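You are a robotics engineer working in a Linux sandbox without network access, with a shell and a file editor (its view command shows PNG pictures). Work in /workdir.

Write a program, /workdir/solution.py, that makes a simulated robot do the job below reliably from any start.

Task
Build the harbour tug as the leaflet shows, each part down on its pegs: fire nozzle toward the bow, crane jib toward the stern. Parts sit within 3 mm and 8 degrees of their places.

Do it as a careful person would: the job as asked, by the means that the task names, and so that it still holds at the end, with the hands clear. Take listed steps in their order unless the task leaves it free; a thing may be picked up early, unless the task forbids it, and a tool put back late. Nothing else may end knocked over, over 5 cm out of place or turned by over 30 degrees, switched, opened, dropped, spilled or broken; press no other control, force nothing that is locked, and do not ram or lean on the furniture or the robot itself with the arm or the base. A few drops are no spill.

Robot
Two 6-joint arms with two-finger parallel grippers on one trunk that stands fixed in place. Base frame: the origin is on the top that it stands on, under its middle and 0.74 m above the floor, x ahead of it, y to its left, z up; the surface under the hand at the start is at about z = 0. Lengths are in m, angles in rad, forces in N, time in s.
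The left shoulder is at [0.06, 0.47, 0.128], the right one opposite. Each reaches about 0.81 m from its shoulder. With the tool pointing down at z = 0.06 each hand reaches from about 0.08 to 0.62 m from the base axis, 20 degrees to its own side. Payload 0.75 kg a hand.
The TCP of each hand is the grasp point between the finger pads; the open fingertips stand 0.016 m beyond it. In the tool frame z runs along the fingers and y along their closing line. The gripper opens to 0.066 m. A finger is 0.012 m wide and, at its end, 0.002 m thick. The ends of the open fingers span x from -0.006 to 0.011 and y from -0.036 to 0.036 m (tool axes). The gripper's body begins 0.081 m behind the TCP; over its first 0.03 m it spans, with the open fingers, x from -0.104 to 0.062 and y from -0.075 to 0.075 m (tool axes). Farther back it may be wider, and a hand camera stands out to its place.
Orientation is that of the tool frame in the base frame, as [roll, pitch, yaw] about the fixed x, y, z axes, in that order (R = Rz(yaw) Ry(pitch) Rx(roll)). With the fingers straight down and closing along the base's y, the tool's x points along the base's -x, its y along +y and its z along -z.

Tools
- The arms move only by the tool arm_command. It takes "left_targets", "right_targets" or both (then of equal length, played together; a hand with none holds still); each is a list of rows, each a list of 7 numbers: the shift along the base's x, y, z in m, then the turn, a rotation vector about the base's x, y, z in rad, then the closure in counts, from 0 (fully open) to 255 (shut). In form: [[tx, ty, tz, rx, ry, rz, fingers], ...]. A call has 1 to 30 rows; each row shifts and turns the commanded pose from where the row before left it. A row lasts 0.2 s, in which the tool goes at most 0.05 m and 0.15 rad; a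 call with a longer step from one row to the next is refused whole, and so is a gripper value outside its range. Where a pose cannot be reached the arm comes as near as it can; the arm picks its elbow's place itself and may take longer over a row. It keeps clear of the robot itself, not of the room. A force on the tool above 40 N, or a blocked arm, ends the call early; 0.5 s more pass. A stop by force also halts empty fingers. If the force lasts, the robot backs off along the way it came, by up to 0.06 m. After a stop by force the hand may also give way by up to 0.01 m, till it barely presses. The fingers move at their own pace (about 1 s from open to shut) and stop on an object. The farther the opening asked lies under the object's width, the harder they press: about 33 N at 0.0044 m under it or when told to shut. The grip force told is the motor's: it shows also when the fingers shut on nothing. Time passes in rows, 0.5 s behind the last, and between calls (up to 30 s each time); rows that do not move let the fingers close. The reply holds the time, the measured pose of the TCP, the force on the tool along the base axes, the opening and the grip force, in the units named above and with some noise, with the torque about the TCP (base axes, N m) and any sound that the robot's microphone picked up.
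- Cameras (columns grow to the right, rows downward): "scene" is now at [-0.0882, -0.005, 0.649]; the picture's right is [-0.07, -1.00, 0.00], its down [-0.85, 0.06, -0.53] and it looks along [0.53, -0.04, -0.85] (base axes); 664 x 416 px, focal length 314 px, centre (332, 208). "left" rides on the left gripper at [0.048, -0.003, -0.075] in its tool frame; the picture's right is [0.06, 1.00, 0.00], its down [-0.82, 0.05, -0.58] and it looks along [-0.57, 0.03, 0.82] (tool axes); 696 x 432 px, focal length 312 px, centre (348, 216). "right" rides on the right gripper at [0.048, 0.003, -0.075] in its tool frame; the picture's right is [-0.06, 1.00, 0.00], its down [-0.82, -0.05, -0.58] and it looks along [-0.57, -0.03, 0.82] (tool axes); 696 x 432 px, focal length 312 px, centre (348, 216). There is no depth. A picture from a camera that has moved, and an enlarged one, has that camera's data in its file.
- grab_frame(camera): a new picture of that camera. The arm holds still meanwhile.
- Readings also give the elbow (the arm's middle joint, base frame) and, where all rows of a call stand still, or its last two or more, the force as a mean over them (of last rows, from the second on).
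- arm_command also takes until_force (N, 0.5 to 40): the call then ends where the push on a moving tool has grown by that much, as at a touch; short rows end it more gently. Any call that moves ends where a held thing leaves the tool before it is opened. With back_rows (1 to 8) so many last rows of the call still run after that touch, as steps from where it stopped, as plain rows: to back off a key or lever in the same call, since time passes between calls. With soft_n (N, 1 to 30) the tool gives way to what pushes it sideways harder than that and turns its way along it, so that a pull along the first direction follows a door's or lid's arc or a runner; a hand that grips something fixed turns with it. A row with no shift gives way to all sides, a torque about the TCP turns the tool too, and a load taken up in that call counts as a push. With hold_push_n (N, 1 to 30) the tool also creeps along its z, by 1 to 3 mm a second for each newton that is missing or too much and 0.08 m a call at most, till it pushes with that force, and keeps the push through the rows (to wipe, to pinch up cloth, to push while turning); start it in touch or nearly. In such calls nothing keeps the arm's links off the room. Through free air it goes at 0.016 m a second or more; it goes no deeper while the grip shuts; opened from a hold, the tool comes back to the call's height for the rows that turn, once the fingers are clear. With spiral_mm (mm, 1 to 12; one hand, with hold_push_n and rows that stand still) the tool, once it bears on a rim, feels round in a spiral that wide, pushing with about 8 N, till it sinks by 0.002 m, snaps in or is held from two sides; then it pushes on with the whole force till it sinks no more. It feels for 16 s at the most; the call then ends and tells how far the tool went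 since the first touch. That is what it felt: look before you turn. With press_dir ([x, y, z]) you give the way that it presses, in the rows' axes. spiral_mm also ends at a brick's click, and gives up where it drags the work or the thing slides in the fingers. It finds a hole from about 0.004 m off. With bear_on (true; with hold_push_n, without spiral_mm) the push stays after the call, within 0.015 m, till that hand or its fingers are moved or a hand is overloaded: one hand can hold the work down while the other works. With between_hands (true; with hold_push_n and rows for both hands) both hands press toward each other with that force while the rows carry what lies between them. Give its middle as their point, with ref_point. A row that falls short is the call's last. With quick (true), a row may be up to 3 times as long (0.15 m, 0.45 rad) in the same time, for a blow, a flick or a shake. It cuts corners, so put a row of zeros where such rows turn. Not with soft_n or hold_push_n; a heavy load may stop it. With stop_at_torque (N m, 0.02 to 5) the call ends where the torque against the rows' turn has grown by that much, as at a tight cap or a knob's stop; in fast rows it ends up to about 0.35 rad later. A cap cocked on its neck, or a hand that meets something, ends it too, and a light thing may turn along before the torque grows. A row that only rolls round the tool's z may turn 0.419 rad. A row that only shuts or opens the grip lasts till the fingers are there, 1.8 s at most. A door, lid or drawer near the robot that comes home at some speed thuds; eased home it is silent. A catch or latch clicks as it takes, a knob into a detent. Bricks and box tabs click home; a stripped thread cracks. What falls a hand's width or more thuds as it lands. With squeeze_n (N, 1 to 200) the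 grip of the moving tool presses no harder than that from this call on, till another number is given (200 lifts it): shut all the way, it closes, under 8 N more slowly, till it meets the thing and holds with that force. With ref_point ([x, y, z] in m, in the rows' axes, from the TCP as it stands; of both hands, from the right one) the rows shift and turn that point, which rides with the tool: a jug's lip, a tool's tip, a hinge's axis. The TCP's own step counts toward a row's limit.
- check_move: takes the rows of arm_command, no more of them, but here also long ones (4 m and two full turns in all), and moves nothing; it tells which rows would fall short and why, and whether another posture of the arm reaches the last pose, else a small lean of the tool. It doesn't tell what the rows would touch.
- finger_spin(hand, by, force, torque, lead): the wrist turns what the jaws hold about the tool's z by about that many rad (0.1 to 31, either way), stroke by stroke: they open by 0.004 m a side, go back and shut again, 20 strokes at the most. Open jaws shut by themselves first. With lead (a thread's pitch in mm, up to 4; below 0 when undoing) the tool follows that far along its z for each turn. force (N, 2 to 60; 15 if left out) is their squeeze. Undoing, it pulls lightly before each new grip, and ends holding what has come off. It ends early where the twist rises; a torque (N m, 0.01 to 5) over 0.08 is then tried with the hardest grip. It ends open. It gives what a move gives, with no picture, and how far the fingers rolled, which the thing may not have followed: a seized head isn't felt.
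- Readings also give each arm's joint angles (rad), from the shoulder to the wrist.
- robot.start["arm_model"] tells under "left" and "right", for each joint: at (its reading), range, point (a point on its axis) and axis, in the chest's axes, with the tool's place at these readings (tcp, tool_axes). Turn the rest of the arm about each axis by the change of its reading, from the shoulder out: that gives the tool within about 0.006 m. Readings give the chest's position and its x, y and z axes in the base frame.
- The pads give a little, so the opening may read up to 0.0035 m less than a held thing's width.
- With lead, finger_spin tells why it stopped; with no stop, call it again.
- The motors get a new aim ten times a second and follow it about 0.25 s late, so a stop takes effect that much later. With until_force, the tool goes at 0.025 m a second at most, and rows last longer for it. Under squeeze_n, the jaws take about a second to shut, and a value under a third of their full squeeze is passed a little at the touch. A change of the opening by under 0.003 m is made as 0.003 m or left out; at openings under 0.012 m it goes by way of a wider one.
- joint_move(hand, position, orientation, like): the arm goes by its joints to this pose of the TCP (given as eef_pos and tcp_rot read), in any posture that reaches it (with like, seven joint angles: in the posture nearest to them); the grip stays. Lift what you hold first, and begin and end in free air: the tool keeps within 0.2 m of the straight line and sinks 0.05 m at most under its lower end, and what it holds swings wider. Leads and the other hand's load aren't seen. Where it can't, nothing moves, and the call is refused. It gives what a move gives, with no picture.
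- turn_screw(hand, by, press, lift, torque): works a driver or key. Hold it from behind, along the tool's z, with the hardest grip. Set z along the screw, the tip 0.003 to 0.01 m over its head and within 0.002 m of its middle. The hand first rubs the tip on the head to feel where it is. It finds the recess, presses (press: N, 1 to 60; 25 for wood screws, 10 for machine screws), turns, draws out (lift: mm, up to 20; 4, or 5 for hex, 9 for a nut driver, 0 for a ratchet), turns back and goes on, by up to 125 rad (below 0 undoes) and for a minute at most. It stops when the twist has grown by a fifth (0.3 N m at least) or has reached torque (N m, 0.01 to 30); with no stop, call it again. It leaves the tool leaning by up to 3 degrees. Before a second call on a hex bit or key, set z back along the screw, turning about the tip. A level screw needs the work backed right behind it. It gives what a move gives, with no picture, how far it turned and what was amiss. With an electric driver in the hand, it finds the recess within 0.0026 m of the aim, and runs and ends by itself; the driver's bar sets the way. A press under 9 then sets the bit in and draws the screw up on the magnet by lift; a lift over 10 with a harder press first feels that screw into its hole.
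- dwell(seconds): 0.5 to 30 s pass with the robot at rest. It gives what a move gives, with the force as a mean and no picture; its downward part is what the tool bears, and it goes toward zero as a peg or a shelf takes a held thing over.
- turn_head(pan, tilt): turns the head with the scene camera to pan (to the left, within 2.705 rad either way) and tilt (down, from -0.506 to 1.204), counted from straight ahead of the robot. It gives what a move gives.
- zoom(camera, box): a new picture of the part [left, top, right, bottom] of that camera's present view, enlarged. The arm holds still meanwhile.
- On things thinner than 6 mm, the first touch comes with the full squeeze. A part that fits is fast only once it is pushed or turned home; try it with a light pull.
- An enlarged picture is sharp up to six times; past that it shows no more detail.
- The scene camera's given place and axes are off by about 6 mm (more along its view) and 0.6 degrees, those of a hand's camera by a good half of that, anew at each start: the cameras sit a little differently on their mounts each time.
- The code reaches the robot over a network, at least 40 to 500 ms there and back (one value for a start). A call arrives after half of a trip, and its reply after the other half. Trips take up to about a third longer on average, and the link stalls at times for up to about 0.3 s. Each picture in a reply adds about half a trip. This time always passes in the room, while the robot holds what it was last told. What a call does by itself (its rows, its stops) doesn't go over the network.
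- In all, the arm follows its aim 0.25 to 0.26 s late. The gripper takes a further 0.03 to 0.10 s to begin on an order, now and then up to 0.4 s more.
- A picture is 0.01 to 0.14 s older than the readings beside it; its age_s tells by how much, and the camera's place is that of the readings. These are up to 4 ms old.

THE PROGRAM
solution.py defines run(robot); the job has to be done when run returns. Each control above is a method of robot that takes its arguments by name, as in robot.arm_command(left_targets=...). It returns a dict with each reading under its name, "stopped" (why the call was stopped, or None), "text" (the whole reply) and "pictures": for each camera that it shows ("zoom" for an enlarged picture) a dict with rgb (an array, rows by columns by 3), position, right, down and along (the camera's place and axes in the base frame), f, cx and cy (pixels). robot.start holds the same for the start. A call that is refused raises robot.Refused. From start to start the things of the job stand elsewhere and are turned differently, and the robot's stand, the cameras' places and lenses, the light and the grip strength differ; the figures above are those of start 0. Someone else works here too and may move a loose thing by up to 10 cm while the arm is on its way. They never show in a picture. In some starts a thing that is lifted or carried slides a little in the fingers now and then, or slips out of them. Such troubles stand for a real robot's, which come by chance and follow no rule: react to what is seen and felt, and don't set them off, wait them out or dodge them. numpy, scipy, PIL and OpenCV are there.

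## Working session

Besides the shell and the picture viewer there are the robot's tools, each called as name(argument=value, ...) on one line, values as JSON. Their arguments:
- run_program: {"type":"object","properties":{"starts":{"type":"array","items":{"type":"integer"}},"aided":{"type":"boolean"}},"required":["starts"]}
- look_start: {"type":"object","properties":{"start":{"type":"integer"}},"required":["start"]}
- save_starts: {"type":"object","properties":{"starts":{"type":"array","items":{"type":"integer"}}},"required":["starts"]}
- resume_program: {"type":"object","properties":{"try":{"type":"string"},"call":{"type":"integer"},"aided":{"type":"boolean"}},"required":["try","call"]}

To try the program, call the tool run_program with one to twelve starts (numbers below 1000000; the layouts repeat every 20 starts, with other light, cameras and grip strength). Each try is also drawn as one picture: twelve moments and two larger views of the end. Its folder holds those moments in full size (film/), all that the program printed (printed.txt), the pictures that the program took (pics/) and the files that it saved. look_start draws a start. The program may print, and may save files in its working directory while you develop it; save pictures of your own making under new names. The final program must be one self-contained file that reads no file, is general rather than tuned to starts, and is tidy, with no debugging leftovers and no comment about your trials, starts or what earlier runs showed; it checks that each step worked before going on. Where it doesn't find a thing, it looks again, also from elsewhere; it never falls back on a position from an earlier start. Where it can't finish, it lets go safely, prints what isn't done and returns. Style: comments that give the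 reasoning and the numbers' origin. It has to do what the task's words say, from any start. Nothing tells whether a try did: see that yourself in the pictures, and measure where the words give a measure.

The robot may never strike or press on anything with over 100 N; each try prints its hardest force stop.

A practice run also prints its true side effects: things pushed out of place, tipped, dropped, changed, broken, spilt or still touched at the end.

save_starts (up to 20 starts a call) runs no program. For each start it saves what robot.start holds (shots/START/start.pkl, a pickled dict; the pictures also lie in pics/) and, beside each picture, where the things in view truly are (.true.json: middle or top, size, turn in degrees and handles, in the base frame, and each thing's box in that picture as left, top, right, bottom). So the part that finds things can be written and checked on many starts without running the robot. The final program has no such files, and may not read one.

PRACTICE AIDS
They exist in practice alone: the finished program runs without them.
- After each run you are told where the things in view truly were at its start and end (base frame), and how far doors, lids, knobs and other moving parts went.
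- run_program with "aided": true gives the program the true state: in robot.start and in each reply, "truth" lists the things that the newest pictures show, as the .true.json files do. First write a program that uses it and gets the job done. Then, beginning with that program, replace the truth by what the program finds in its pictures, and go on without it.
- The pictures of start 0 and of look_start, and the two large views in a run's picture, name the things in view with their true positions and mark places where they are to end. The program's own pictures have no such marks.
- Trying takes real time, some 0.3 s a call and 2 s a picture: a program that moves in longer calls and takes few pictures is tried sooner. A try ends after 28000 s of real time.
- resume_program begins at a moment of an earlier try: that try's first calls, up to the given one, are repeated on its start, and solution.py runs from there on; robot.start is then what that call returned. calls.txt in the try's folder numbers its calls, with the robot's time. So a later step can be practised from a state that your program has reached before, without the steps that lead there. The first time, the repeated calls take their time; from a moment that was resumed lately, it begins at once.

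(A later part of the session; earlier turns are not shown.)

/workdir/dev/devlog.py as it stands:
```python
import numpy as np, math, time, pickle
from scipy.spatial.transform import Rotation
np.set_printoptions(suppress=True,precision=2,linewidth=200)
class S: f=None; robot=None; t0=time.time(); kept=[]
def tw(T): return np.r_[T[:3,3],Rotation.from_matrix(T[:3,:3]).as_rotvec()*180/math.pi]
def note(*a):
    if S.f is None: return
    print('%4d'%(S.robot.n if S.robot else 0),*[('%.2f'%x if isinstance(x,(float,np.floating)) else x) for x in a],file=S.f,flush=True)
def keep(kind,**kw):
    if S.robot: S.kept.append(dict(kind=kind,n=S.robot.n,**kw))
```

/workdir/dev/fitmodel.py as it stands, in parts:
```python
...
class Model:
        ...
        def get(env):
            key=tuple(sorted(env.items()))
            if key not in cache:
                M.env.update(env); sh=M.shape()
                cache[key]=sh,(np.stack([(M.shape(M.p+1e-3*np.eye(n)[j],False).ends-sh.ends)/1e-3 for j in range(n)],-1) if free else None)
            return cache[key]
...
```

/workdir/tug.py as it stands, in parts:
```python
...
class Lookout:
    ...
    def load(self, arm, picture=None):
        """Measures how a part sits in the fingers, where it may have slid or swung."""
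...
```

run_program(starts=[20])

```text
start 20: the program ran to its end; ended at 105 s after 67 calls; force stops 0; side effects: none; picture: runs/017_start20/film.png
truly, at the start (base frame, m): tug hull middle [0.201, -0.052, 0.037], turned -103.0 degrees; deckhouse middle [0.417, 0.39, 0.017], turned -70.0 degrees; towing winch middle [0.273, -0.347, 0.015], turned 118.0 degrees; towing post middle [0.199, 0.285, 0.014], turned -139.0 degrees; deck hatch middle [0.373, -0.239, 0.006], turned 98.0 degrees; anchor windlass middle [0.227, 0.231, 0.012], turned -41.0 degrees; capstan middle [0.358, -0.392, 0.011], turned -45.0 degrees; bollard middle [0.22, 0.411, 0.01], turned -146.0 degrees; bollard middle [0.423, -0.163, 0.01], turned 164.0 degrees; life raft middle [0.105, -0.34, 0.011], turned -79.0 degrees; life raft middle [0.398, 0.215, 0.011], turned 126.0 degrees; lifeboat middle [0.303, -0.417, 0.012], turned 125.0 degrees; crane post middle [0.047, 0.095, 0.022], turned 138.0 degrees; crane jib middle [0.295, 0.425, 0.012], turned 39.0 degrees; smoke stack middle [0.28, 0.185, 0.02], turned 48.0 degrees; smoke stack middle [0.349, -0.311, 0.02], turned -131.0 degrees
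truly, at the end (base frame, m): tug hull middle [0.201, -0.052, 0.037], turned -103.0 degrees; deckhouse middle [0.417, 0.39, 0.017], turned -70.0 degrees; towing winch middle [0.273, -0.347, 0.015], turned 118.0 degrees; towing post middle [0.199, 0.285, 0.014], turned -139.0 degrees; deck hatch middle [0.373, -0.239, 0.006], turned 98.0 degrees; anchor windlass middle [0.227, 0.231, 0.012], turned -41.0 degrees; capstan middle [0.358, -0.392, 0.011], turned -45.0 degrees; bollard middle [0.22, 0.411, 0.01], turned -146.0 degrees; bollard middle [0.423, -0.163, 0.01], turned 164.0 degrees; life raft middle [0.105, -0.34, 0.011], turned -79.0 degrees; life raft middle [0.398, 0.215, 0.011], turned 126.0 degrees; lifeboat middle [0.303, -0.417, 0.012], turned 125.0 degrees; crane post middle [0.047, 0.095, 0.022], turned 138.0 degrees; crane jib middle [0.295, 0.425, 0.012], turned 39.0 degrees; smoke stack middle [0.28, 0.185, 0.02], turned 48.0 degrees; smoke stack middle [0.349, -0.311, 0.02], turned -131.0 degrees
calls 67 real 57
```

```bash
cd /workdir && ./py dev/lag.py 017 right 0 335 | cut -c1-150; ./py - <<'E'
import pickle
L=pickle.load(open('runs/017_start20/log.pkl','rb'))
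for e in L[1:5]+L[-9:]: print(e['name'],len(e['kw'].get('right_targets',[])),round(e['t1']-e['t0'],2),e['res'].get('clock'))
E
```

```text
2 10 dcmd [  261   868  -706   1.2  -203] dq [  262   893  -741   1.6  -175] lag [ -1.7 -24.5  18.2   0.5 -22.0] q 0.97 0.44
3 -1 dcmd [  0.0   0.0   0.0   0.0   0.0] dq [ -0.0   1.2  -2.5   0.0   1.3] lag [ -1.7 -25.6  20.8   0.5 -23.4] q 0.97 0.44
4 -1 dcmd [  0.0   0.0   0.0   0.0   0.0] dq [ -0.0  -1.9   3.6  -0.0  -3.7] lag [ -1.7 -23.7  17.2   0.5 -19.7] q 0.97 0.44
5 -1 dcmd [  0.0   0.0   0.0   0.0   0.0] dq [ -0.0   1.1  -2.0   0.0   0.9] lag [ -1.6 -24.8  19.1   0.5 -20.6] q 0.97 0.44
6 -1 dcmd [  0.0   0.0   0.0   0.0   0.0] dq [ -0.1   0.5  -0.9   0.0   0.4] lag [ -1.5 -25.2  20.0   0.5 -21.0] q 0.97 0.44
7  1 dcmd [  0.0  -2.3  11.1  -0.0  -8.7] dq [  0.0   0.6   5.6  -0.0  -9.2] lag [ -1.5 -28.2  25.4   0.5 -20.5] q 0.97 0.45
8  1 dcmd [  0.0  -2.2  10.7  -0.0  -8.6] dq [ -0.1  -3.5  19.9   0.0 -15.4] lag [ -1.4 -26.9  16.3   0.5 -13.6] q 0.96 0.47
9  1 dcmd [  0.0  -2.0  10.4  -0.0  -8.4] dq [  0.3   1.7  19.3   0.2 -12.1] lag [ -1.8 -30.7   7.4   0.3 -10.0] q 0.97 0.49
10  1 dcmd [  0.0  -1.9  10.1  -0.0  -8.3] dq [ -0.6   1.4   2.8  -0.0  -4.2] lag [ -1.2 -33.9  14.7   0.3 -14.1] q 0.97 0.49
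11  1 dcmd [  0.0  -1.7   9.9  -0.0  -8.1] dq [  0.5   0.4  12.4  -0.2  -8.8] lag [ -1.7 -36.0  12.2   0.4 -13.4] q 0.97 0.50
12  1 dcmd [  0.0  -1.6   9.6  -0.0  -8.0] dq [ -0.2   0.7   7.1  -0.0  -7.8] lag [ -1.5 -38.3  14.6   0.4 -13.6] q 0.97 0.51
13  1 dcmd [  0.0  -1.5   9.4  -0.0  -7.9] dq [ -0.1  -3.1  22.1   0.2 -15.0] lag [ -1.3 -36.6   1.9   0.3  -6.5] q 0.97 0.53
14  1 dcmd [  0.0  -1.3   9.1  -0.0  -7.8] dq [  0.2   1.2   4.1  -2.2  -6.3] lag [ -1.5 -39.2   7.0   2.5  -8.0] q 0.97 0.54
15  1 dcmd [  0.0  -1.2   8.9  -0.0  -7.7] dq [  0.1  -1.0   6.9   0.0  -5.9] lag [ -1.6 -39.4   9.0   2.4  -9.8] q 0.97 0.54
16  1 dcmd [  0.0  -1.1   8.7  -0.0  -7.6] dq [  0.4   0.3  15.1   0.0 -10.5] lag [ -2.0 -40.8   2.6   2.4  -7.0] q 0.97 0.56
17  1 dcmd [  0.0   1.1  -8.7   0.0   7.6] dq [ -0.1  -0.4  -0.3  -0.0   0.7] lag [ -1.9 -39.3  -5.9   2.4  -0.0] q 0.97 0.56
18  1 dcmd [  0.0   1.2  -8.9   0.0   7.7] dq [ -0.1  -0.1  -9.8  -0.0  11.9] lag [ -1.8 -38.0  -5.0   2.4  -4.2] q 0.97 0.55
19  1 dcmd [  0.0   1.3  -9.1   0.0   7.8] dq [ -0.2  -3.7   3.1  -0.0   0.6] lag [ -1.6 -32.9 -17.3   2.4   3.0] q 0.96 0.55
20  1 dcmd [  0.0   1.5  -9.4   0.0   7.9] dq [  0.3  -1.7 -20.9  -0.0  13.7] lag [ -1.9 -29.7  -5.7   2.5  -2.8] q 0.96 0.53
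21  1 dcmd [  0.0   1.6  -9.6   0.0   8.0] dq [ -0.2  -0.6  -1.2  -0.0   1.8] lag [ -1.6 -27.5 -14.2   2.5   3.4] q 0.96 0.53
22  1 dcmd [  0.0   1.7  -9.9   0.0   8.1] dq [ -0.0   0.5 -13.7  -0.0  11.2] lag [ -1.6 -26.3 -10.3   2.5   0.4] q 0.96 0.51
23  1 dcmd [  0.0   1.9 -10.1   0.0   8.3] dq [ -0.6   0.6  -4.2  -0.0   5.5] lag [ -1.0 -25.1 -16.3   2.5   3.2] q 0.96 0.51
24  1 dcmd [  0.0   2.0 -10.4   0.0   8.4] dq [  0.8  -1.0 -13.6  -1.0  11.6] lag [ -1.8 -22.1 -13.2   3.5  -0.0] q 0.96 0.50
25  1 dcmd [  0.0   2.2 -10.7   0.0   8.6] dq [ -0.2  -1.0  -8.3   1.0   5.3] lag [ -1.6 -18.9 -15.6   2.5   3.2] q 0.96 0.49
26  1 dcmd [  0.0   2.3 -11.1   0.0   8.7] dq [ -0.5   0.3 -11.3  -0.0  10.0] lag [ -1.1 -16.9 -15.4   2.5   2.0] q 0.96 0.48
27  1 dcmd [  0.0   2.5 -11.4   0.0   8.9] dq [  0.3  -0.4 -20.1  -0.0  14.5] lag [ -1.5 -13.9  -6.7   2.5  -3.7] q 0.96 0.46
28  1 dcmd [  0.0   2.7 -11.8   0.0   9.1] dq [  0.1   1.3  -3.8  -0.0   4.5] lag [ -1.5 -12.5 -14.6   2.5   0.9] q 0.96 0.45
29  1 dcmd [  0.0   2.9 -12.2   0.0   9.3] dq [ -0.2   7.0 -28.8   0.0  16.8] lag [ -1.3 -16.6   2.0   2.5  -6.7] q 0.97 0.42
30  1 dcmd [  0.0   3.2 -12.6   0.0   9.5] dq [ -0.6   1.3  -6.5  -0.0   6.2] lag [ -0.7 -14.7  -4.1   2.5  -3.4] q 0.97 0.42
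31  1 dcmd [ -0.0   8.1 -15.0   0.0   6.9] dq [ -0.4   6.2 -15.7  -0.0   9.4] lag [ -0.3 -12.9  -3.4   2.5  -5.9] q 0.97 0.40
32  1 dcmd [ -0.0   8.4 -15.6   0.0   7.2] dq [ -0.4   2.8  -5.3   0.0   1.4] lag [  0.0  -7.4 -13.7   2.5  -0.2] q 0.98 0.40
33  1 dcmd [ -0.0   8.7 -16.2   0.0   7.5] dq [ -1.0  14.3 -27.5   0.0  14.1] lag [  1.0 -13.0  -2.5   2.5  -6.8] q 0.99 0.37
34  1 dcmd [ -0.0   9.1 -17.0   0.0   7.9] dq [ -0.3   4.0  -7.8   0.0   2.8] lag [  1.2  -7.9 -11.7   2.5  -1.7] q 1.00 0.36
35  1 dcmd [ -0.0   9.5 -17.8   0.0   8.3] dq [ -0.4  17.0 -31.6   0.0  14.6] lag [  1.6 -15.4   2.1   2.5  -7.9] q 1.01 0.33
36  1 dcmd [ -0.0  10.0 -18.8   0.0   8.9] dq [ -0.7   6.3 -11.5  -0.0   6.2] lag [  2.4 -11.6  -5.3   2.5  -5.3] q 1.02 0.32
37  1 dcmd [ -0.0  10.6 -20.1   0.0   9.5] dq [ -0.5   8.6 -17.2  -0.0   8.7] lag [  2.9  -9.6  -8.1   2.5  -4.5] q 1.03 0.30
38  1 dcmd [ -0.0  11.3 -21.5   0.0  10.2] dq [  0.2  16.5 -30.3  -2.1  12.8] lag [  2.7 -14.7   0.7   4.5  -7.2] q 1.04 0.27
39  1 dcmd [  0.0 -11.3  21.5  -0.0 -10.2] dq [  0.4   0.4  15.8   2.0  -8.1] lag [  2.3 -26.5   6.5   2.5  -9.3] q 1.04 0.29
40  1 dcmd [  0.0 -10.6  20.1  -0.0  -9.5] dq [  0.2   2.0  19.2  -0.0  -8.2] lag [  2.1 -39.1   7.4   2.6 -10.5] q 1.05 0.31
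41  1 dcmd [  0.0 -10.0  18.8  -0.0  -8.9] dq [  0.1  -0.2  -0.3   0.0   0.5] lag [  2.0 -48.9  26.5   2.6 -19.9] q 1.05 0.31
42  1 dcmd [  0.0  -9.5  17.8  -0.0  -8.3] dq [  0.2  -8.5  27.4  -0.0 -13.9] lag [  1.7 -49.9  17.0   2.6 -14.3] q 1.04 0.33
43  1 dcmd [  0.0  -9.1  17.0  -0.0  -7.9] dq [  0.6 -10.2  17.7   0.0  -7.4] lag [  1.1 -48.7  16.3   2.6 -14.8] q 1.03 0.35
44  1 dcmd [  0.0  -8.7  16.2  -0.0  -7.5] dq [ -0.1 -20.8  40.8   0.0 -22.0] lag [  1.2 -36.6  -8.3   2.6  -0.3] q 1.01 0.39
45  1 dcmd [  0.0  -8.4  15.6  -0.0  -7.2] dq [  0.2   1.5  -2.5  -0.0   3.0] lag [  1.1 -46.5   9.7   2.6 -10.4] q 1.01 0.39
46  1 dcmd [  0.0  -8.1  15.0  -0.0  -6.9] dq [ -0.5 -11.0  21.0  -0.0  -9.9] lag [  1.6 -43.6   3.7   2.6  -7.4] q 1.00 0.41
47  1 dcmd [  0.0  -7.8  14.5  -0.0  -6.6] dq [  0.1  -7.7  12.3   0.0  -4.6] lag [  1.5 -43.7   5.9   2.6  -9.4] q 0.99 0.42
48  1 dcmd [  0.0  -7.6  14.0  -0.0  -6.4] dq [  0.2 -11.4  20.1   0.0 -10.7] lag [  1.2 -40.0  -0.2   2.5  -5.1] q 0.98 0.44
49  1 dcmd [  0.0  -7.4  13.6  -0.0  -6.2] dq [  0.0  -6.7  12.8  -0.0  -4.1] lag [  1.2 -40.7   0.6   2.5  -7.2] q 0.97 0.46
50  1 dcmd [  0.0  -7.2  13.2  -0.0  -6.0] dq [  0.1  -7.5  13.2   0.0  -5.7] lag [  1.1 -40.4   0.6   2.5  -7.4] q 0.96 0.47
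51  2 dcmd [  0.0 -22.6   142  -0.0  -119] dq [ -0.2 -23.3   144   0.0  -121] lag [  1.4 -39.7  -2.0   2.5  -5.5] q 0.94 0.61
52  2 dcmd [  0.0  22.6  -142   0.0   119] dq [  0.6  -4.4  -124   0.0   111] lag [  0.8 -12.7 -20.2   2.5   2.6] q 0.94 0.49
53  2 dcmd [  0.0 -22.6   142  -0.0  -119] dq [ -0.2   1.4   127  -0.0  -111] lag [  1.0 -36.7  -5.2   2.5  -5.3] q 0.94 0.62
54  2 dcmd [  0.0  22.6  -142   0.0   119] dq [  0.2  -6.3  -129   0.1   112] lag [  0.8  -7.8 -17.9   2.5   1.5] q 0.93 0.49
55  2 dcmd [  0.0 -22.6   142  -0.0  -119] dq [ -0.3   4.7   117  -0.0  -108] lag [  1.0 -35.2   6.4   2.5  -9.5] q 0.94 0.60
56  2 dcmd [  0.0  22.6  -142   0.0   119] dq [  0.1  -0.9  -131   0.0   115] lag [  1.0 -11.6  -4.6   2.5  -5.0] q 0.94 0.47
57  6 dcmd [  0.0 -22.6   142  -0.0  -119] dq [  0.0   3.7   141  -0.1  -118] lag [  0.9 -37.9  -3.7   2.5  -5.7] q 0.94 0.61
58  6 dcmd [  0.0  22.6  -142   0.0   119] dq [  0.5  -5.1  -136   0.1   115] lag [  0.4 -10.2  -9.2   2.5  -1.8] q 0.93 0.48
59  6 dcmd [  0.0 -22.6   142  -0.0  -119] dq [ -0.5   3.6   134  -0.0  -115] lag [  0.9 -36.4  -1.4   2.5  -5.5] q 0.94 0.61
60  6 dcmd [  0.0  22.6  -142   0.0   119] dq [  0.2  -5.1  -124   0.0   112] lag [  0.7  -8.7 -19.4   2.5   1.9] q 0.93 0.49
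61  6 dcmd [  0.0 -22.6   142  -0.0  -119] dq [  0.1   2.8   118  -0.0  -109] lag [  0.6 -34.1   4.1   2.5  -8.3] q 0.93 0.61
62  6 dcmd [  0.0  22.6  -142   0.0   119] dq [  0.0  -2.7  -115   0.0   103] lag [  0.6  -8.8 -23.0   2.5   7.5] q 0.93 0.49
67 23 dcmd [  0.0   0.0   0.0   0.0   0.0] dq [ -0.0   3.6  -8.2  -0.0   3.6] lag [  0.6 -12.3 -14.8   2.5   3.9] q 0.94 0.48
joint_move 0 0.59 1.4
arm_command 12 1.81 4.6
arm_command 1 0.62 5.7
arm_command 1 0.94 6.6
arm_command 8 1.08 85.2
arm_command 8 1.48 87.6
arm_command 8 0.95 89.9
arm_command 8 0.99 92.3
grab_frame 0 0.88 None
zoom 0 0.6 None
grab_frame 0 0.62 None
dwell 0 2.06 99.3
arm_command 25 2.47 105.0
```

```bash
cd /workdir; wc -l src/*; cat src/40_arm.py
```

```text
   15 src/00_head.py
  251 src/10_geometry.py
    8 src/20_paint.py
  189 src/25_kit.py
  150 src/30_vision.py
   89 src/35_fit.py
   52 src/36_scan.py
  170 src/37_survey.py
  281 src/40_arm.py
   64 src/45_gauge.py
  113 src/50_room.py
   92 src/55_plan.py
  209 src/60_look.py
  254 src/70_build.py
 1937 total
# --------------------------------------------------------------------------
# The arms.
# --------------------------------------------------------------------------

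DOWN = np.diag([-1.0, 1.0, -1.0, 1.0])
UPPER_ARM, FOREARM, HAND = 305.8, 300.0, 199.7    # from robot.start["arm_model"]
LINK_RADIUS = 42
FULL_GAP = 65.9


class Mishap(Exception):
    """Something didn't go as planned; the step is tried again from what is seen."""


class Eye:
    """A camera: `name` is the robot's word for it, `camera` its true pose."""

    def shoot(self):
        self.wide = Picture(self.robot.grab_frame(camera=self.name)["pictures"][self.name])
        return self.wide

    def zoom(self, points, border=1.15):
        """A picture that is enlarged to these points (true frame)."""
        return self.enlarge(self.wide.box_round(carry(inverse(self.camera), points), border))

    def enlarge(self, box):
        return Picture(self.robot.zoom(camera=self.name, box=box)["pictures"]["zoom"])

    def mosaic(self, points, times):
        """One picture, so many times enlarged, of those tiles that show some of the points."""
        pixels = self.shoot().project(carry(inverse(self.camera), points))
        pixels = pixels[self.wide.inside(pixels)]
        tile = self.wide.size // times
        first = np.minimum(pixels.min(0), self.wide.size - tile * (np.ptp(pixels, axis=0) // tile + 1)).clip(min=0) // 1
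        corners = first + tile * np.unique((pixels - first) // tile, axis=0)
        return stitch(self.wide, [self.enlarge([*corner, *corner + tile]) for corner in corners.tolist()])

    def covers(self):
        """What is always in this camera's view, as (shape, pose in its frame)."""
        return []


class Arm(Eye):
    """One arm, moved by poses in the true frame, with its hand camera."""

    # The opening in mm at these closures.
    CLOSURES = (255, 200, 160, 120, 80, 40, 0)
    GAPS = (0, 14, 25, 35.1, 44.9, 56.2, FULL_GAP)

    # Pictures to search are enlarged so many times, and reach so far.
    TIMES, RANGE = 2, 480

    LEAST = np.array([1, 1, 1, 0.7, 0.7, 4]) * 1e-3

    def __init__(self, robot, side):
        self.robot, self.name = robot, side
        self.sign = 1 if side == "left" else -1
        self.shoulder = np.array([60.0, 470.0 * self.sign, 128.0])
        # At rest, the hand is out of the head's view and the other hand's way.
        self.rest = upright(260, 470 * self.sign, 330) @ DOWN
        self.take(robot.start)
        self.wide = Picture(robot.start["pictures"][side])
        self.lens = inverse(self.forward(self.joints)) @ self.wide.read
        self.mount, self.knows_mount = self.lens, False
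        self.errors = np.zeros(12)
        self.aim = self.forward(self.joints)
        self.closure = 0
        self.free, self.adrift = False, True
        self.load, self.load_quality = None, 0
        self.travel, self.bias = np.zeros(6), np.zeros(6)
        # How far a joint's command leads it at rest, after moving down and
        # after moving up: friction, measured in free air and learned further.
        self.lead = np.array([[-2.0, -26, -19, -2, -3, -3], [2, -3, -2, 2, 5, 3]]) * 1e-3

    def take(self, reply):
        """Takes this arm's readings from a reply."""
        turn = Rotation.from_euler("xyz", reply[self.name + "_tcp_rot"]).as_matrix()
        self.joints = self.solve(pose(1000 * np.array(reply[self.name + "_eef_pos"]), turn))
        self.posture = list(reply[self.name + "_joint angles"])
        self.gap = 1000 * reply[self.name + "_opening"]
        self.stopped = reply["stopped"] or ("out of reach" if "out of reach" in reply["text"] else None)
        self.text = reply["text"]

    def forward(self, q):
        """The tool's pose at waist, shoulder, elbow, forearm, wrist and roll angles."""
        upper = rotation((0, 0, q[0])) @ rotation((0, q[1], 0))
        fore = upper @ rotation((0, q[2], 0))
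        hand = fore @ rotation((0, 0, q[3])) @ rotation((0, q[4], 0)) @ rotation((0, 0, q[5]))
        return pose(self.shoulder + UPPER_ARM * upper[:, 2] + FOREARM * fore[:, 2] + HAND * hand[:, 2], hand)

    def solve(self, T):
        """The joint angles for a pose, elbow up; a bend of 0 means out of reach."""
        wrist = T[:3, 3] - HAND * T[:3, 2] - self.shoulder
        waist = math.atan2(wrist[1], wrist[0])
        bend = math.acos(np.clip((wrist @ wrist - UPPER_ARM ** 2 - FOREARM ** 2) / (2 * UPPER_ARM * FOREARM), -1, 1))
        lean = (math.atan2(math.hypot(*wrist[:2]), wrist[2])
                - math.atan2(FOREARM * math.sin(bend), UPPER_ARM + FOREARM * math.cos(bend)))
        R = (rotation((0, 0, waist)) @ rotation((0, lean + bend, 0))).T @ T[:3, :3]
        return np.array([waist, lean, bend, math.atan2(R[1, 2], R[0, 2]),
                         math.acos(np.clip(R[2, 2], -1, 1)), math.atan2(R[2, 1], -R[2, 0])])

    def true_pose(self, joints, errors=None):
        """Where the tool truly is: each joint reads off by a constant, and so does the tool."""
        errors = self.errors if errors is None else errors
        return self.forward(joints + errors[:6]) @ twist(errors[6:])

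    def joints_for(self, T):
        return self.solve(T @ inverse(twist(self.errors[6:]))) - self.errors[:6]

    @property
    def tool(self):
        return self.true_pose(self.joints)

    @property
    def camera(self):
        return self.tool @ self.mount

    def reaches(self, T):
        """Whether the pose lies well within the joints' ranges."""
        q = self.joints_for(T)
        return 0.4 < q[2] < 2.75 and abs(q[0]) < 2.7 and abs(q[3]) < 1.3 and 0.3 < q[4] < 2.13 and abs(q[5]) < 2.95

    def strain(self, T):
        """The cost of working at a pose: a nearly straight or folded arm is less exact."""
        bend = self.joints_for(T)[2]
        return 4 * (bend - np.clip(bend, 1.1, 2.3)) ** 2 if self.reaches(T) else math.inf

    def eased(self, T, pull):
        """The pose drawn up to `pull` mm toward the middle of the arm's reach, and on till it is in reach."""
        for more in range(0, 300, 10):
            wrist = (T[:3, 3] - HAND * T[:3, 2] - self.shoulder) * (1, 1, 0)
            drawn = pose(unit(wrist) * np.clip(280 - np.linalg.norm(wrist), -pull - more, pull + more)) @ T
            if self.reaches(drawn):
                break
        return drawn

    def parked_at(self, T):
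        return np.linalg.norm(T[:3, 3] - self.rest[:3, 3]) < 40

    def path(self, start, goal, pace):
        """Joint angles along a way that swings round the shoulder, a pace (mm) apart."""
        a, b = (self.forward(q)[:3, 3] - self.shoulder for q in (start, goal))
        swing = wrap(math.atan2(b[1], b[0]) - math.atan2(a[1], a[0]))
        count = max(1, math.ceil(max(np.linalg.norm(b - a) / pace, abs(swing) * 400 / pace,
                                     np.abs(goal - start)[3:].max() / 0.13)))
        steps = []
        for share in np.arange(1, count) / count:
            T = self.forward(start + share * (goal - start))
            radius = (1 - share) * math.hypot(*a[:2]) + share * math.hypot(*b[:2])
            angle = math.atan2(a[1], a[0]) + share * swing
            T[:3, 3] = self.shoulder + (radius * math.cos(angle), radius * math.sin(angle), a[2] + share * (b[2] - a[2]))
            steps.append(self.solve(T))
        return steps + [goal]

    def leads(self, q):
        """How far each command leads its joint when that goes down, and up.

        The shoulder's friction grows with the reach, as its load does.
        """
        leads = self.lead.copy()
        leads[:, 1] -= np.array([8e-5, 1e-5]) * (UPPER_ARM * math.sin(q[1]) + FOREARM * math.sin(q[1] + q[2]) - 420)
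        return leads

    def learn_lag(self):
        """Takes up what the last move in free air showed of the joints' friction."""
        lag, joints = self.solve(self.aim) - self.joints, np.arange(6)
        way = (self.travel > 0).astype(int)
        miss = np.clip(lag - self.leads(self.joints)[way, joints], -0.02, 0.02)
        self.lead[way, joints] += 0.1 * miss * (np.abs(self.travel) > 0.02)
        low, high = off = lag - self.leads(self.joints)
        self.bias = np.where(self.travel != 0, off[way, joints], np.clip(self.bias, high, low))
        self.travel = np.zeros(6)

    def steps(self, poses, pace):
        steps = [self.joints]
        for T in poses:
            steps += self.path(steps[-1], self.joints_for(T), pace)
        return steps[1:]

    def move(self, *poses, pace=35, gap=None, touch=False):
        """Moves through the poses; with `touch`, the last may lie beyond a surface."""
        if gap is not None:
            self.closure = round(np.interp(gap, self.GAPS, self.CLOSURES))
        self.follow(self.steps(poses, pace), touch)

    def follow(self, steps, touch):
        """Leads the joints through these angles, each by its friction in the way that it goes.

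        What the last move was off by holds for some 30 mm of way.
        """
        if self.free:
            self.learn_lag()
        q, lag, aims = self.joints, self.solve(self.aim) - self.joints, []
        for step in steps:
            change = np.where(np.abs(step - q) * len(steps) ** 0.5 > self.LEAST, step - q, 0)
            self.bias *= math.exp(-np.linalg.norm(change[:3]) * 400 / 30)
            self.travel = np.where(self.travel * change >= 0, self.travel + change, change)
            low, high = self.leads(step) + self.bias
            lag = np.where(change == 0, np.clip(lag, low, high), np.where(change > 0, high, low))
            aims.append(self.forward(step + lag))
            q = step
        self.free = False
        if touch:
            self.travel = np.zeros(6)
        self.send(aims)
        self.free = not touch

    def send(self, aims, rest=2):
        """Sends the rows that lead through these commanded poses, then rests."""
        rows = []
        for T in aims:
            step = self.row(self.aim, T)
            parts = math.ceil(max(np.linalg.norm(step[:3]) / 0.049, np.linalg.norm(step[3:]) / 0.149, 1))
            rows += [(step / parts).tolist() + [self.closure]] * parts
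            self.aim = T
        rows += [[0.0] * 6 + [self.closure]] * rest
        for first in range(0, len(rows), 30):
            self.take(self.robot.arm_command(**{self.name + "_targets": rows[first:first + 30]}))
            if self.stopped:
                # The robot has set its command to where the arm stands.
                self.aim, self.adrift, self.travel = self.forward(self.joints), True, np.zeros(6)
                #D note('   STOP', self.text)
                raise Mishap(f"the {self.name} arm was stopped: {self.stopped}")

    def anchor(self):
        """Sets the commanded pose outright, a little above the hand, where it isn't known."""
        aim = self.eased(raised(self.forward(self.joints), 10), 0)
        self.take(self.robot.joint_move(
            hand=self.name, position=(aim[:3, 3] / 1000).tolist(),
            orientation=Rotation.from_matrix(aim[:3, :3]).as_euler("xyz").tolist(),
            like=self.posture))
        self.aim, self.adrift, self.free = aim, False, False

    def grip(self, gap):
        self.closure = round(np.interp(gap, self.GAPS, self.CLOSURES))
        self.send([], rest=3)

    def covers(self, loaded=True):
        view = inverse(self.mount)
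        load = [(SHAPES[self.load.name], view @ self.load.pose)] if self.load and loaded else []
        return [(Shape(finger_pieces(self.gap, FINGER)), view)] + load

    def find_fingers(self):
        """Finds where the camera truly sits from the open fingers in its picture."""
        shape, guess = fingertips(self.gap), inverse(self.lens)
        pictures = [self.shoot(), self.zoom(carry(self.tool, shape.corners[shape.corners[:, 2] > 0]), 1.7)]
        # The camera is off by about 3 mm and 0.3 degrees.
        shift = adjoint(self.lens)
        start = slide(shape, self.wide, [guess], 11, 0.4)[0][1]
        fit = Fit(shape, pictures, guess, shift @ spread(3, 0.3) @ shift.T, start=start, rough=2.0)
        if fit.quality > 0.55:
            self.mount = inverse(fit.T)
        return fit.quality > 0.55

    def allows(self, poses):
        """Asks the robot whether it would go through these poses: it keeps clear of itself."""
        steps = self.steps(poses, 35)
        aims = [self.aim] + [self.forward(q) for q in steps[::-math.ceil(len(steps) / 30)][::-1]]
        rows = [self.row(a, b).tolist() + [self.closure] for a, b in zip(aims, aims[1:])]
        return "fall short" not in self.robot.check_move(**{self.name + "_targets": rows})["text"]

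    @staticmethod
    def row(a, b):
        return np.append((b[:3, 3] - a[:3, 3]) / 1000, rotation_vector(b[:3, :3] @ a[:3, :3].T))

    def bones(self, T):
        """The upper arm's bend, the elbow and the wrist at a pose.

        The upper arm runs 300 mm straight, 0.197 rad behind its line to the elbow.
        """
        waist, lean, bend = self.joints_for(T)[:3]
        outward = np.array([math.cos(waist), math.sin(waist), 0])
        back, upper, fore = (math.sin(a) * outward + math.cos(a) * UP for a in (lean - 0.197, lean, lean + bend))
        return self.shoulder + np.array([300 * back, UPPER_ARM * upper, UPPER_ARM * upper + FOREARM * fore])

    def body(self):
        """The links and the hand as they stand, each as (shape, pose)."""
        joints = [self.shoulder, *self.bones(self.tool)]
        links = [lathe("black", [(LINK_RADIUS, 0), (LINK_RADIUS, np.linalg.norm(b - a))], a, b - a, 8)
                 for a, b in zip(joints, joints[1:])]
        return [(Shape(links), np.eye(4)), (hand(round(self.gap)), self.tool)]
```

```bash
cd /workdir; cat src/70_build.py
```

```text
# --------------------------------------------------------------------------
# Building.
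# --------------------------------------------------------------------------

class Builder:
    TRIES = 10    # at a step, before it is given up

    def __init__(self, robot):
        self.arms = [Arm(robot, side) for side in ("left", "right")]
        head = Head(robot)
        self.gauge = Gauge(*self.arms, head)
        self.room = Room(self.gauge, self.arms)
        self.planner, self.look = Planner(self.room), Lookout(self.room, head)
        self.lost_near = None

    def prepare(self):
        """Finds the hull, gauges both arms on it and finds everything else."""
        for arm in self.arms:
            arm.anchor()
        self.look.find_hull()
        for arm in self.arms:
            self.look.calibrate(arm)
        self.look.find_hull()
        self.look.find_furniture()
        self.look.search()
        #D keep('room', hull=self.gauge.hull, cards=self.room.cards, wall=self.room.wall, loose=[(p.name, p.pose) for p in self.room.loose], state=self.gauge.state.copy())
        #D note('missing', self.look.missing())

    def advance(self, step):
        """Brings a step's part onto its pegs, or to a place from where that can be done."""
        if not any(part.name == step.name for part in self.room.loose):
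            self.look.search(self.lost_near)
        parts = [part for part in self.room.loose if part.name == step.name]
        if not parts:
            raise Mishap(f"the {step.name} is nowhere to be seen")
        finishes = self.planner.finishes(step)
        direct = self.planner.picks(parts, finishes)
        # Setting a part down on the way costs about 4.
        anyhow = [pick._replace(cost=pick.cost + 4 + min((cost for cost, *_ in finishes), default=math.inf)) for pick in self.planner.picks(
            parts, [(hold.cost, arm, hold) for arm in self.arms for hold in holds(step.name)])]
        for pick in sorted(direct + anyhow, key=lambda pick: pick.cost):
            arm, hold = pick.arm, pick.hold
            T = pick.part.pose @ pick.turn @ hold.tool
            if self.room.go(arm, T @ LOOK, min(FULL_GAP, hold.width + TO_TAKE), [T]):
                break
        else:
            raise Mishap(f"no hand can take the {step.name}")
        #D note('PICK', step.name, arm.name, 'cost', pick.cost, 'width', hold.width, 'lean', tilt_of(hold.tool @ DOWN) / DEG, 'at', tw(pick.part.pose), 'q', arm.joints_for(T))
        try:
            self.take(pick)
            if any(pick is other for other in direct):
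                self.build_in(arm, step, hold)
            else:
                self.set_down(arm, hold, finishes)
        except Mishap:
            self.planner.blame(pick)
            raise

    def descend(self, arm, T, within):
        """Comes down onto a pose until the hand is within so many mm of it, sideways.

        Friction makes small corrections a matter of luck, but a whole
        descent misses by much the same again.
        """
        aim = T
        for _ in range(4):
            arm.move(aim, pace=10)
            miss = (arm.tool - T)[:3, 3]
            #D note('   descend miss', miss, tw(inverse(T) @ arm.tool)[3:])
            if np.linalg.norm(miss[:2]) < within:
                return
            aim = pose(-0.7 * miss) @ aim
            arm.move(raised(aim, 18), pace=10)
        raise Mishap(f"the {arm.name} hand doesn't get to its place")

    def take(self, pick):
        """Grips a part that the hand is looking at, and lifts it."""
        arm, part, hold = pick.arm, pick.part, pick.hold
        shape = SHAPES[part.name]
        part.pose = part.pose @ pick.turn
        self.lost_near = part.pose[:3, 3]
        if not self.look.loose_part(arm, part):
            self.room.loose.remove(part)
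            raise Mishap(f"the {part.name} is no longer there")
        T = part.pose @ hold.tool
        if self.room.clearance(arm, T, arm.gap, but=part) < -0.5:
            raise Mishap(f"there is no room to grip the {part.name}")
        arm.move(T @ pose((0, 0, -30)), pace=15)
        self.descend(arm, raised(T, 1), 1.8)
        arm.grip(0)
        #D note('   grip gap', arm.gap, 'of', hold.width, tw(inverse(T) @ arm.tool))
        # The pads give by up to 3.5 mm.
        if not -4.5 < arm.gap - hold.width < 1:
            raise Mishap(f"the fingers haven't got the {part.name} by its sides")
        # The fingers centre and square the part; along them it stays where it stood.
        held = inverse(hold.tool)
        held[[0, 2], 3] = (inverse(arm.tool) @ part.pose)[[0, 2], 3]
        self.room.loose.remove(part)
        arm.load, arm.load_quality = Part(part.name, held), 0.6
        arm.move(raised(T, 25), pace=8)
        self.look.load(arm)

    def set_down(self, arm, hold, finishes):
        """Stands the held part on the table, where a hand can take it to build it in."""
        name = arm.load.name
        for place in itertools.islice(self.planner.stopovers(arm, name, hold, finishes), 20):
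            T = place @ inverse(arm.load.pose)
            if self.room.go(arm, raised(T, 40), then=[T]):
                break
        else:
            raise Mishap(f"there is no free place for the {name}")
        #D note('SET DOWN', name, tw(place))
        self.look.load(arm)
        T = place @ inverse(arm.load.pose)
        arm.move(raised(T, 8), pace=10)
        # The table's height is known to 3 mm, and the arm is soft.
        arm.move(raised(T, -3), pace=2.5, touch=True)
        place = arm.tool @ arm.load.pose
        #D note('   down at', tw(place))
        self.room.loose.append(Part(name, upright(*place[:2, 3], 0, yaw_of(place))))
        self.let_go(arm, hold.width + TO_TAKE)
        arm.move(arm.tool @ LOOK, pace=15)

    def let_go(self, arm, gap):
        """Eases the push, opens the fingers and draws them clear of the surface."""
        T = arm.tool
        arm.move(raised(T, 0.5), touch=True)
        arm.grip(min(gap, FULL_GAP))
        arm.load = None
        arm.move(raised(T, 12), pace=6)

    def build_in(self, arm, step, hold):
        """Carries the held part over its pegs, sets it on them and checks it there."""
        room = self.room
        for _ in range(4):
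            for _, turn in self.planner.seatings(arm, step, inverse(arm.load.pose), hold.width):
                T = self.gauge.hull @ room.seat(step) @ turn @ inverse(arm.load.pose)
                if room.go(arm, arm.eased(raised(T, HOVER + 22), 0), then=[raised(T, HOVER), T]):
                    break
            else:
                raise Mishap(f"the {step.name} can't be set in as it is held")
            arm.move(raised(T, HOVER), pace=10)
            seat = self.aim(arm, step) @ turn
            #D note('   aim moved', tw(inverse(T) @ seat @ inverse(arm.load.pose)), 'q', arm.joints_for(T))
            if self.push_home(arm, seat):
                break
        else:
            raise Mishap(f"the {step.name} doesn't go onto its pegs")
        self.let_go(arm, hold.width + TO_LEAVE)
        arm.move(arm.eased(raised(arm.tool, HOVER), 0), pace=10)
        self.check(arm, step)

    def aim(self, arm, step):
        """Measures the held part and its seat in the same picture. Gives the seat (true frame)."""
        shape, seat = SHAPES[step.name], self.gauge.hull @ self.room.seat(step)
        wide = arm.shoot()
        zoom = arm.zoom(np.vstack([carry(arm.tool @ arm.load.pose, shape.corners), carry(seat, grid((-30, 30), (-30, 30), 0))]), 1.1)
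        self.look.load(arm, zoom)
        self.gauge.loosen(0.5, 0.2)
        hull = self.look.tug(arm, [wide, zoom])
        if step.support != "hull":
            # The support has 0.3 mm of play on its own pegs.
            support = hull @ self.room.built[STEP_OF[step.support]]
            fit = self.look.built_part(arm, zoom, step.support, support, spread(0.3, 0.5))
            #D note('   support q', fit.quality, fit.length, tw(inverse(support) @ arm.camera @ fit.T))
            if fit.quality > self.look.SURE:
                return arm.camera @ fit.T @ pose(step.place)
        return hull @ self.room.seat(step)

    def push_home(self, arm, seat):
        """Lowers the held part onto its pegs. Where it misses them, it is lifted off again."""
        T = seat @ inverse(arm.load.pose)
        # The pegs' bevels guide a part that is up to 1.6 mm off.
        self.descend(arm, raised(T, PEG_HEIGHT + 6), 0.9)
        # The arm gives by about 1 mm a newton, and a part needs up to 10 N.
        for depth in (2, 7, 12):
            arm.move(raised(T, -depth), pace=2.5, touch=True)
            off = untwist(inverse(seat) @ arm.tool @ arm.load.pose)
            #D note('   pushed', depth, tw(inverse(seat) @ arm.tool @ arm.load.pose))
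            if not 0.8 < off[2] < PEG_HEIGHT - 1.8:
                break
        if off[2] < 2:
            self.look.load(arm)
            off = untwist(inverse(seat) @ arm.tool @ arm.load.pose)
            #D note('   seen', tw(inverse(seat) @ arm.tool @ arm.load.pose))
            if off[2] < 2:
                return True
        arm.move(raised(T, HOVER), pace=6)
        return False

    def check(self, arm, step):
        """Looks at a part that has been let go, and notes it as built if it sits in its place."""
        shape, seat = SHAPES[step.name], self.room.seat(step)
        wide = arm.shoot()
        zoom = arm.zoom(carry(self.gauge.hull @ seat, shape.corners), 1.8)
        self.gauge.loosen(0.5, 0.2)
        hull = self.look.tug(arm, [wide, zoom], [(shape, self.gauge.hull @ seat)])
        fit = self.look.built_part(arm, zoom, step.name, hull @ seat, spread((0.7, 0.7, 2), (1.5, 1.5, 3)))
        off = untwist(inverse(hull @ seat) @ arm.camera @ fit.T)
        #D note('CHECK', step.name, 'q', fit.quality, tw(inverse(hull @ seat) @ arm.camera @ fit.T))
        if fit.quality < self.look.SURE or np.linalg.norm(off[:3]) > 2 or np.linalg.norm(off[3:]) > 6 * DEG:
            self.lost_near = (hull @ seat)[:3, 3]
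            raise Mishap(f"the {step.name} doesn't sit in its place")
        self.room.built[step] = seat @ upright(*off[:2].clip(-0.3, 0.3), 0, 0 if step.name == "capstan" else off[5])

    def recover(self):
        """Frees both hands after a mishap."""
        for arm in self.arms:
            if arm.load and arm.gap < 5:
                self.lost_near, arm.load = arm.tool[:3, 3], None
            if arm.parked_at(arm.tool) and not arm.adrift:
                continue
            if not arm.load:
                arm.grip(min(FULL_GAP, arm.gap + TO_TAKE))
            arm.move(arm.eased(raised(arm.tool, 35), 0), pace=8)
            if arm.adrift:
                arm.anchor()
            if arm.load:
                name = arm.load.name
                step = next(step for step in LEAFLET if step.name == name and step not in self.room.built)
                self.set_down(arm, Hold(inverse(arm.load.pose), arm.gap + 1, 0), self.planner.finishes(step))

    def persist(self, action, done):
        """Repeats an action till it has done its work, tidying up after each mishap."""
        upset = False
        for _ in range(self.TRIES):
            try:
                if upset:
                    self.recover()
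                upset = False
                action()
            except Mishap as mishap:
                #D note('MISHAP', mishap)
                print(f"Trying again: {mishap}.")
                upset = True
            if done():
                return True
        return False

    def build(self):
        self.prepare()
        for step in LEAFLET:
            if not self.persist(lambda: self.advance(step), lambda: step in self.room.built):
                break
        for arm in self.arms:
            self.room.park(arm)


def run(robot):
    builder = Builder(robot)
    builder.build()
    left = [step.name for step in LEAFLET if step not in builder.room.built]
    print("Not built in: " + ", ".join(left) + "." if left else "The tug is built.")
```

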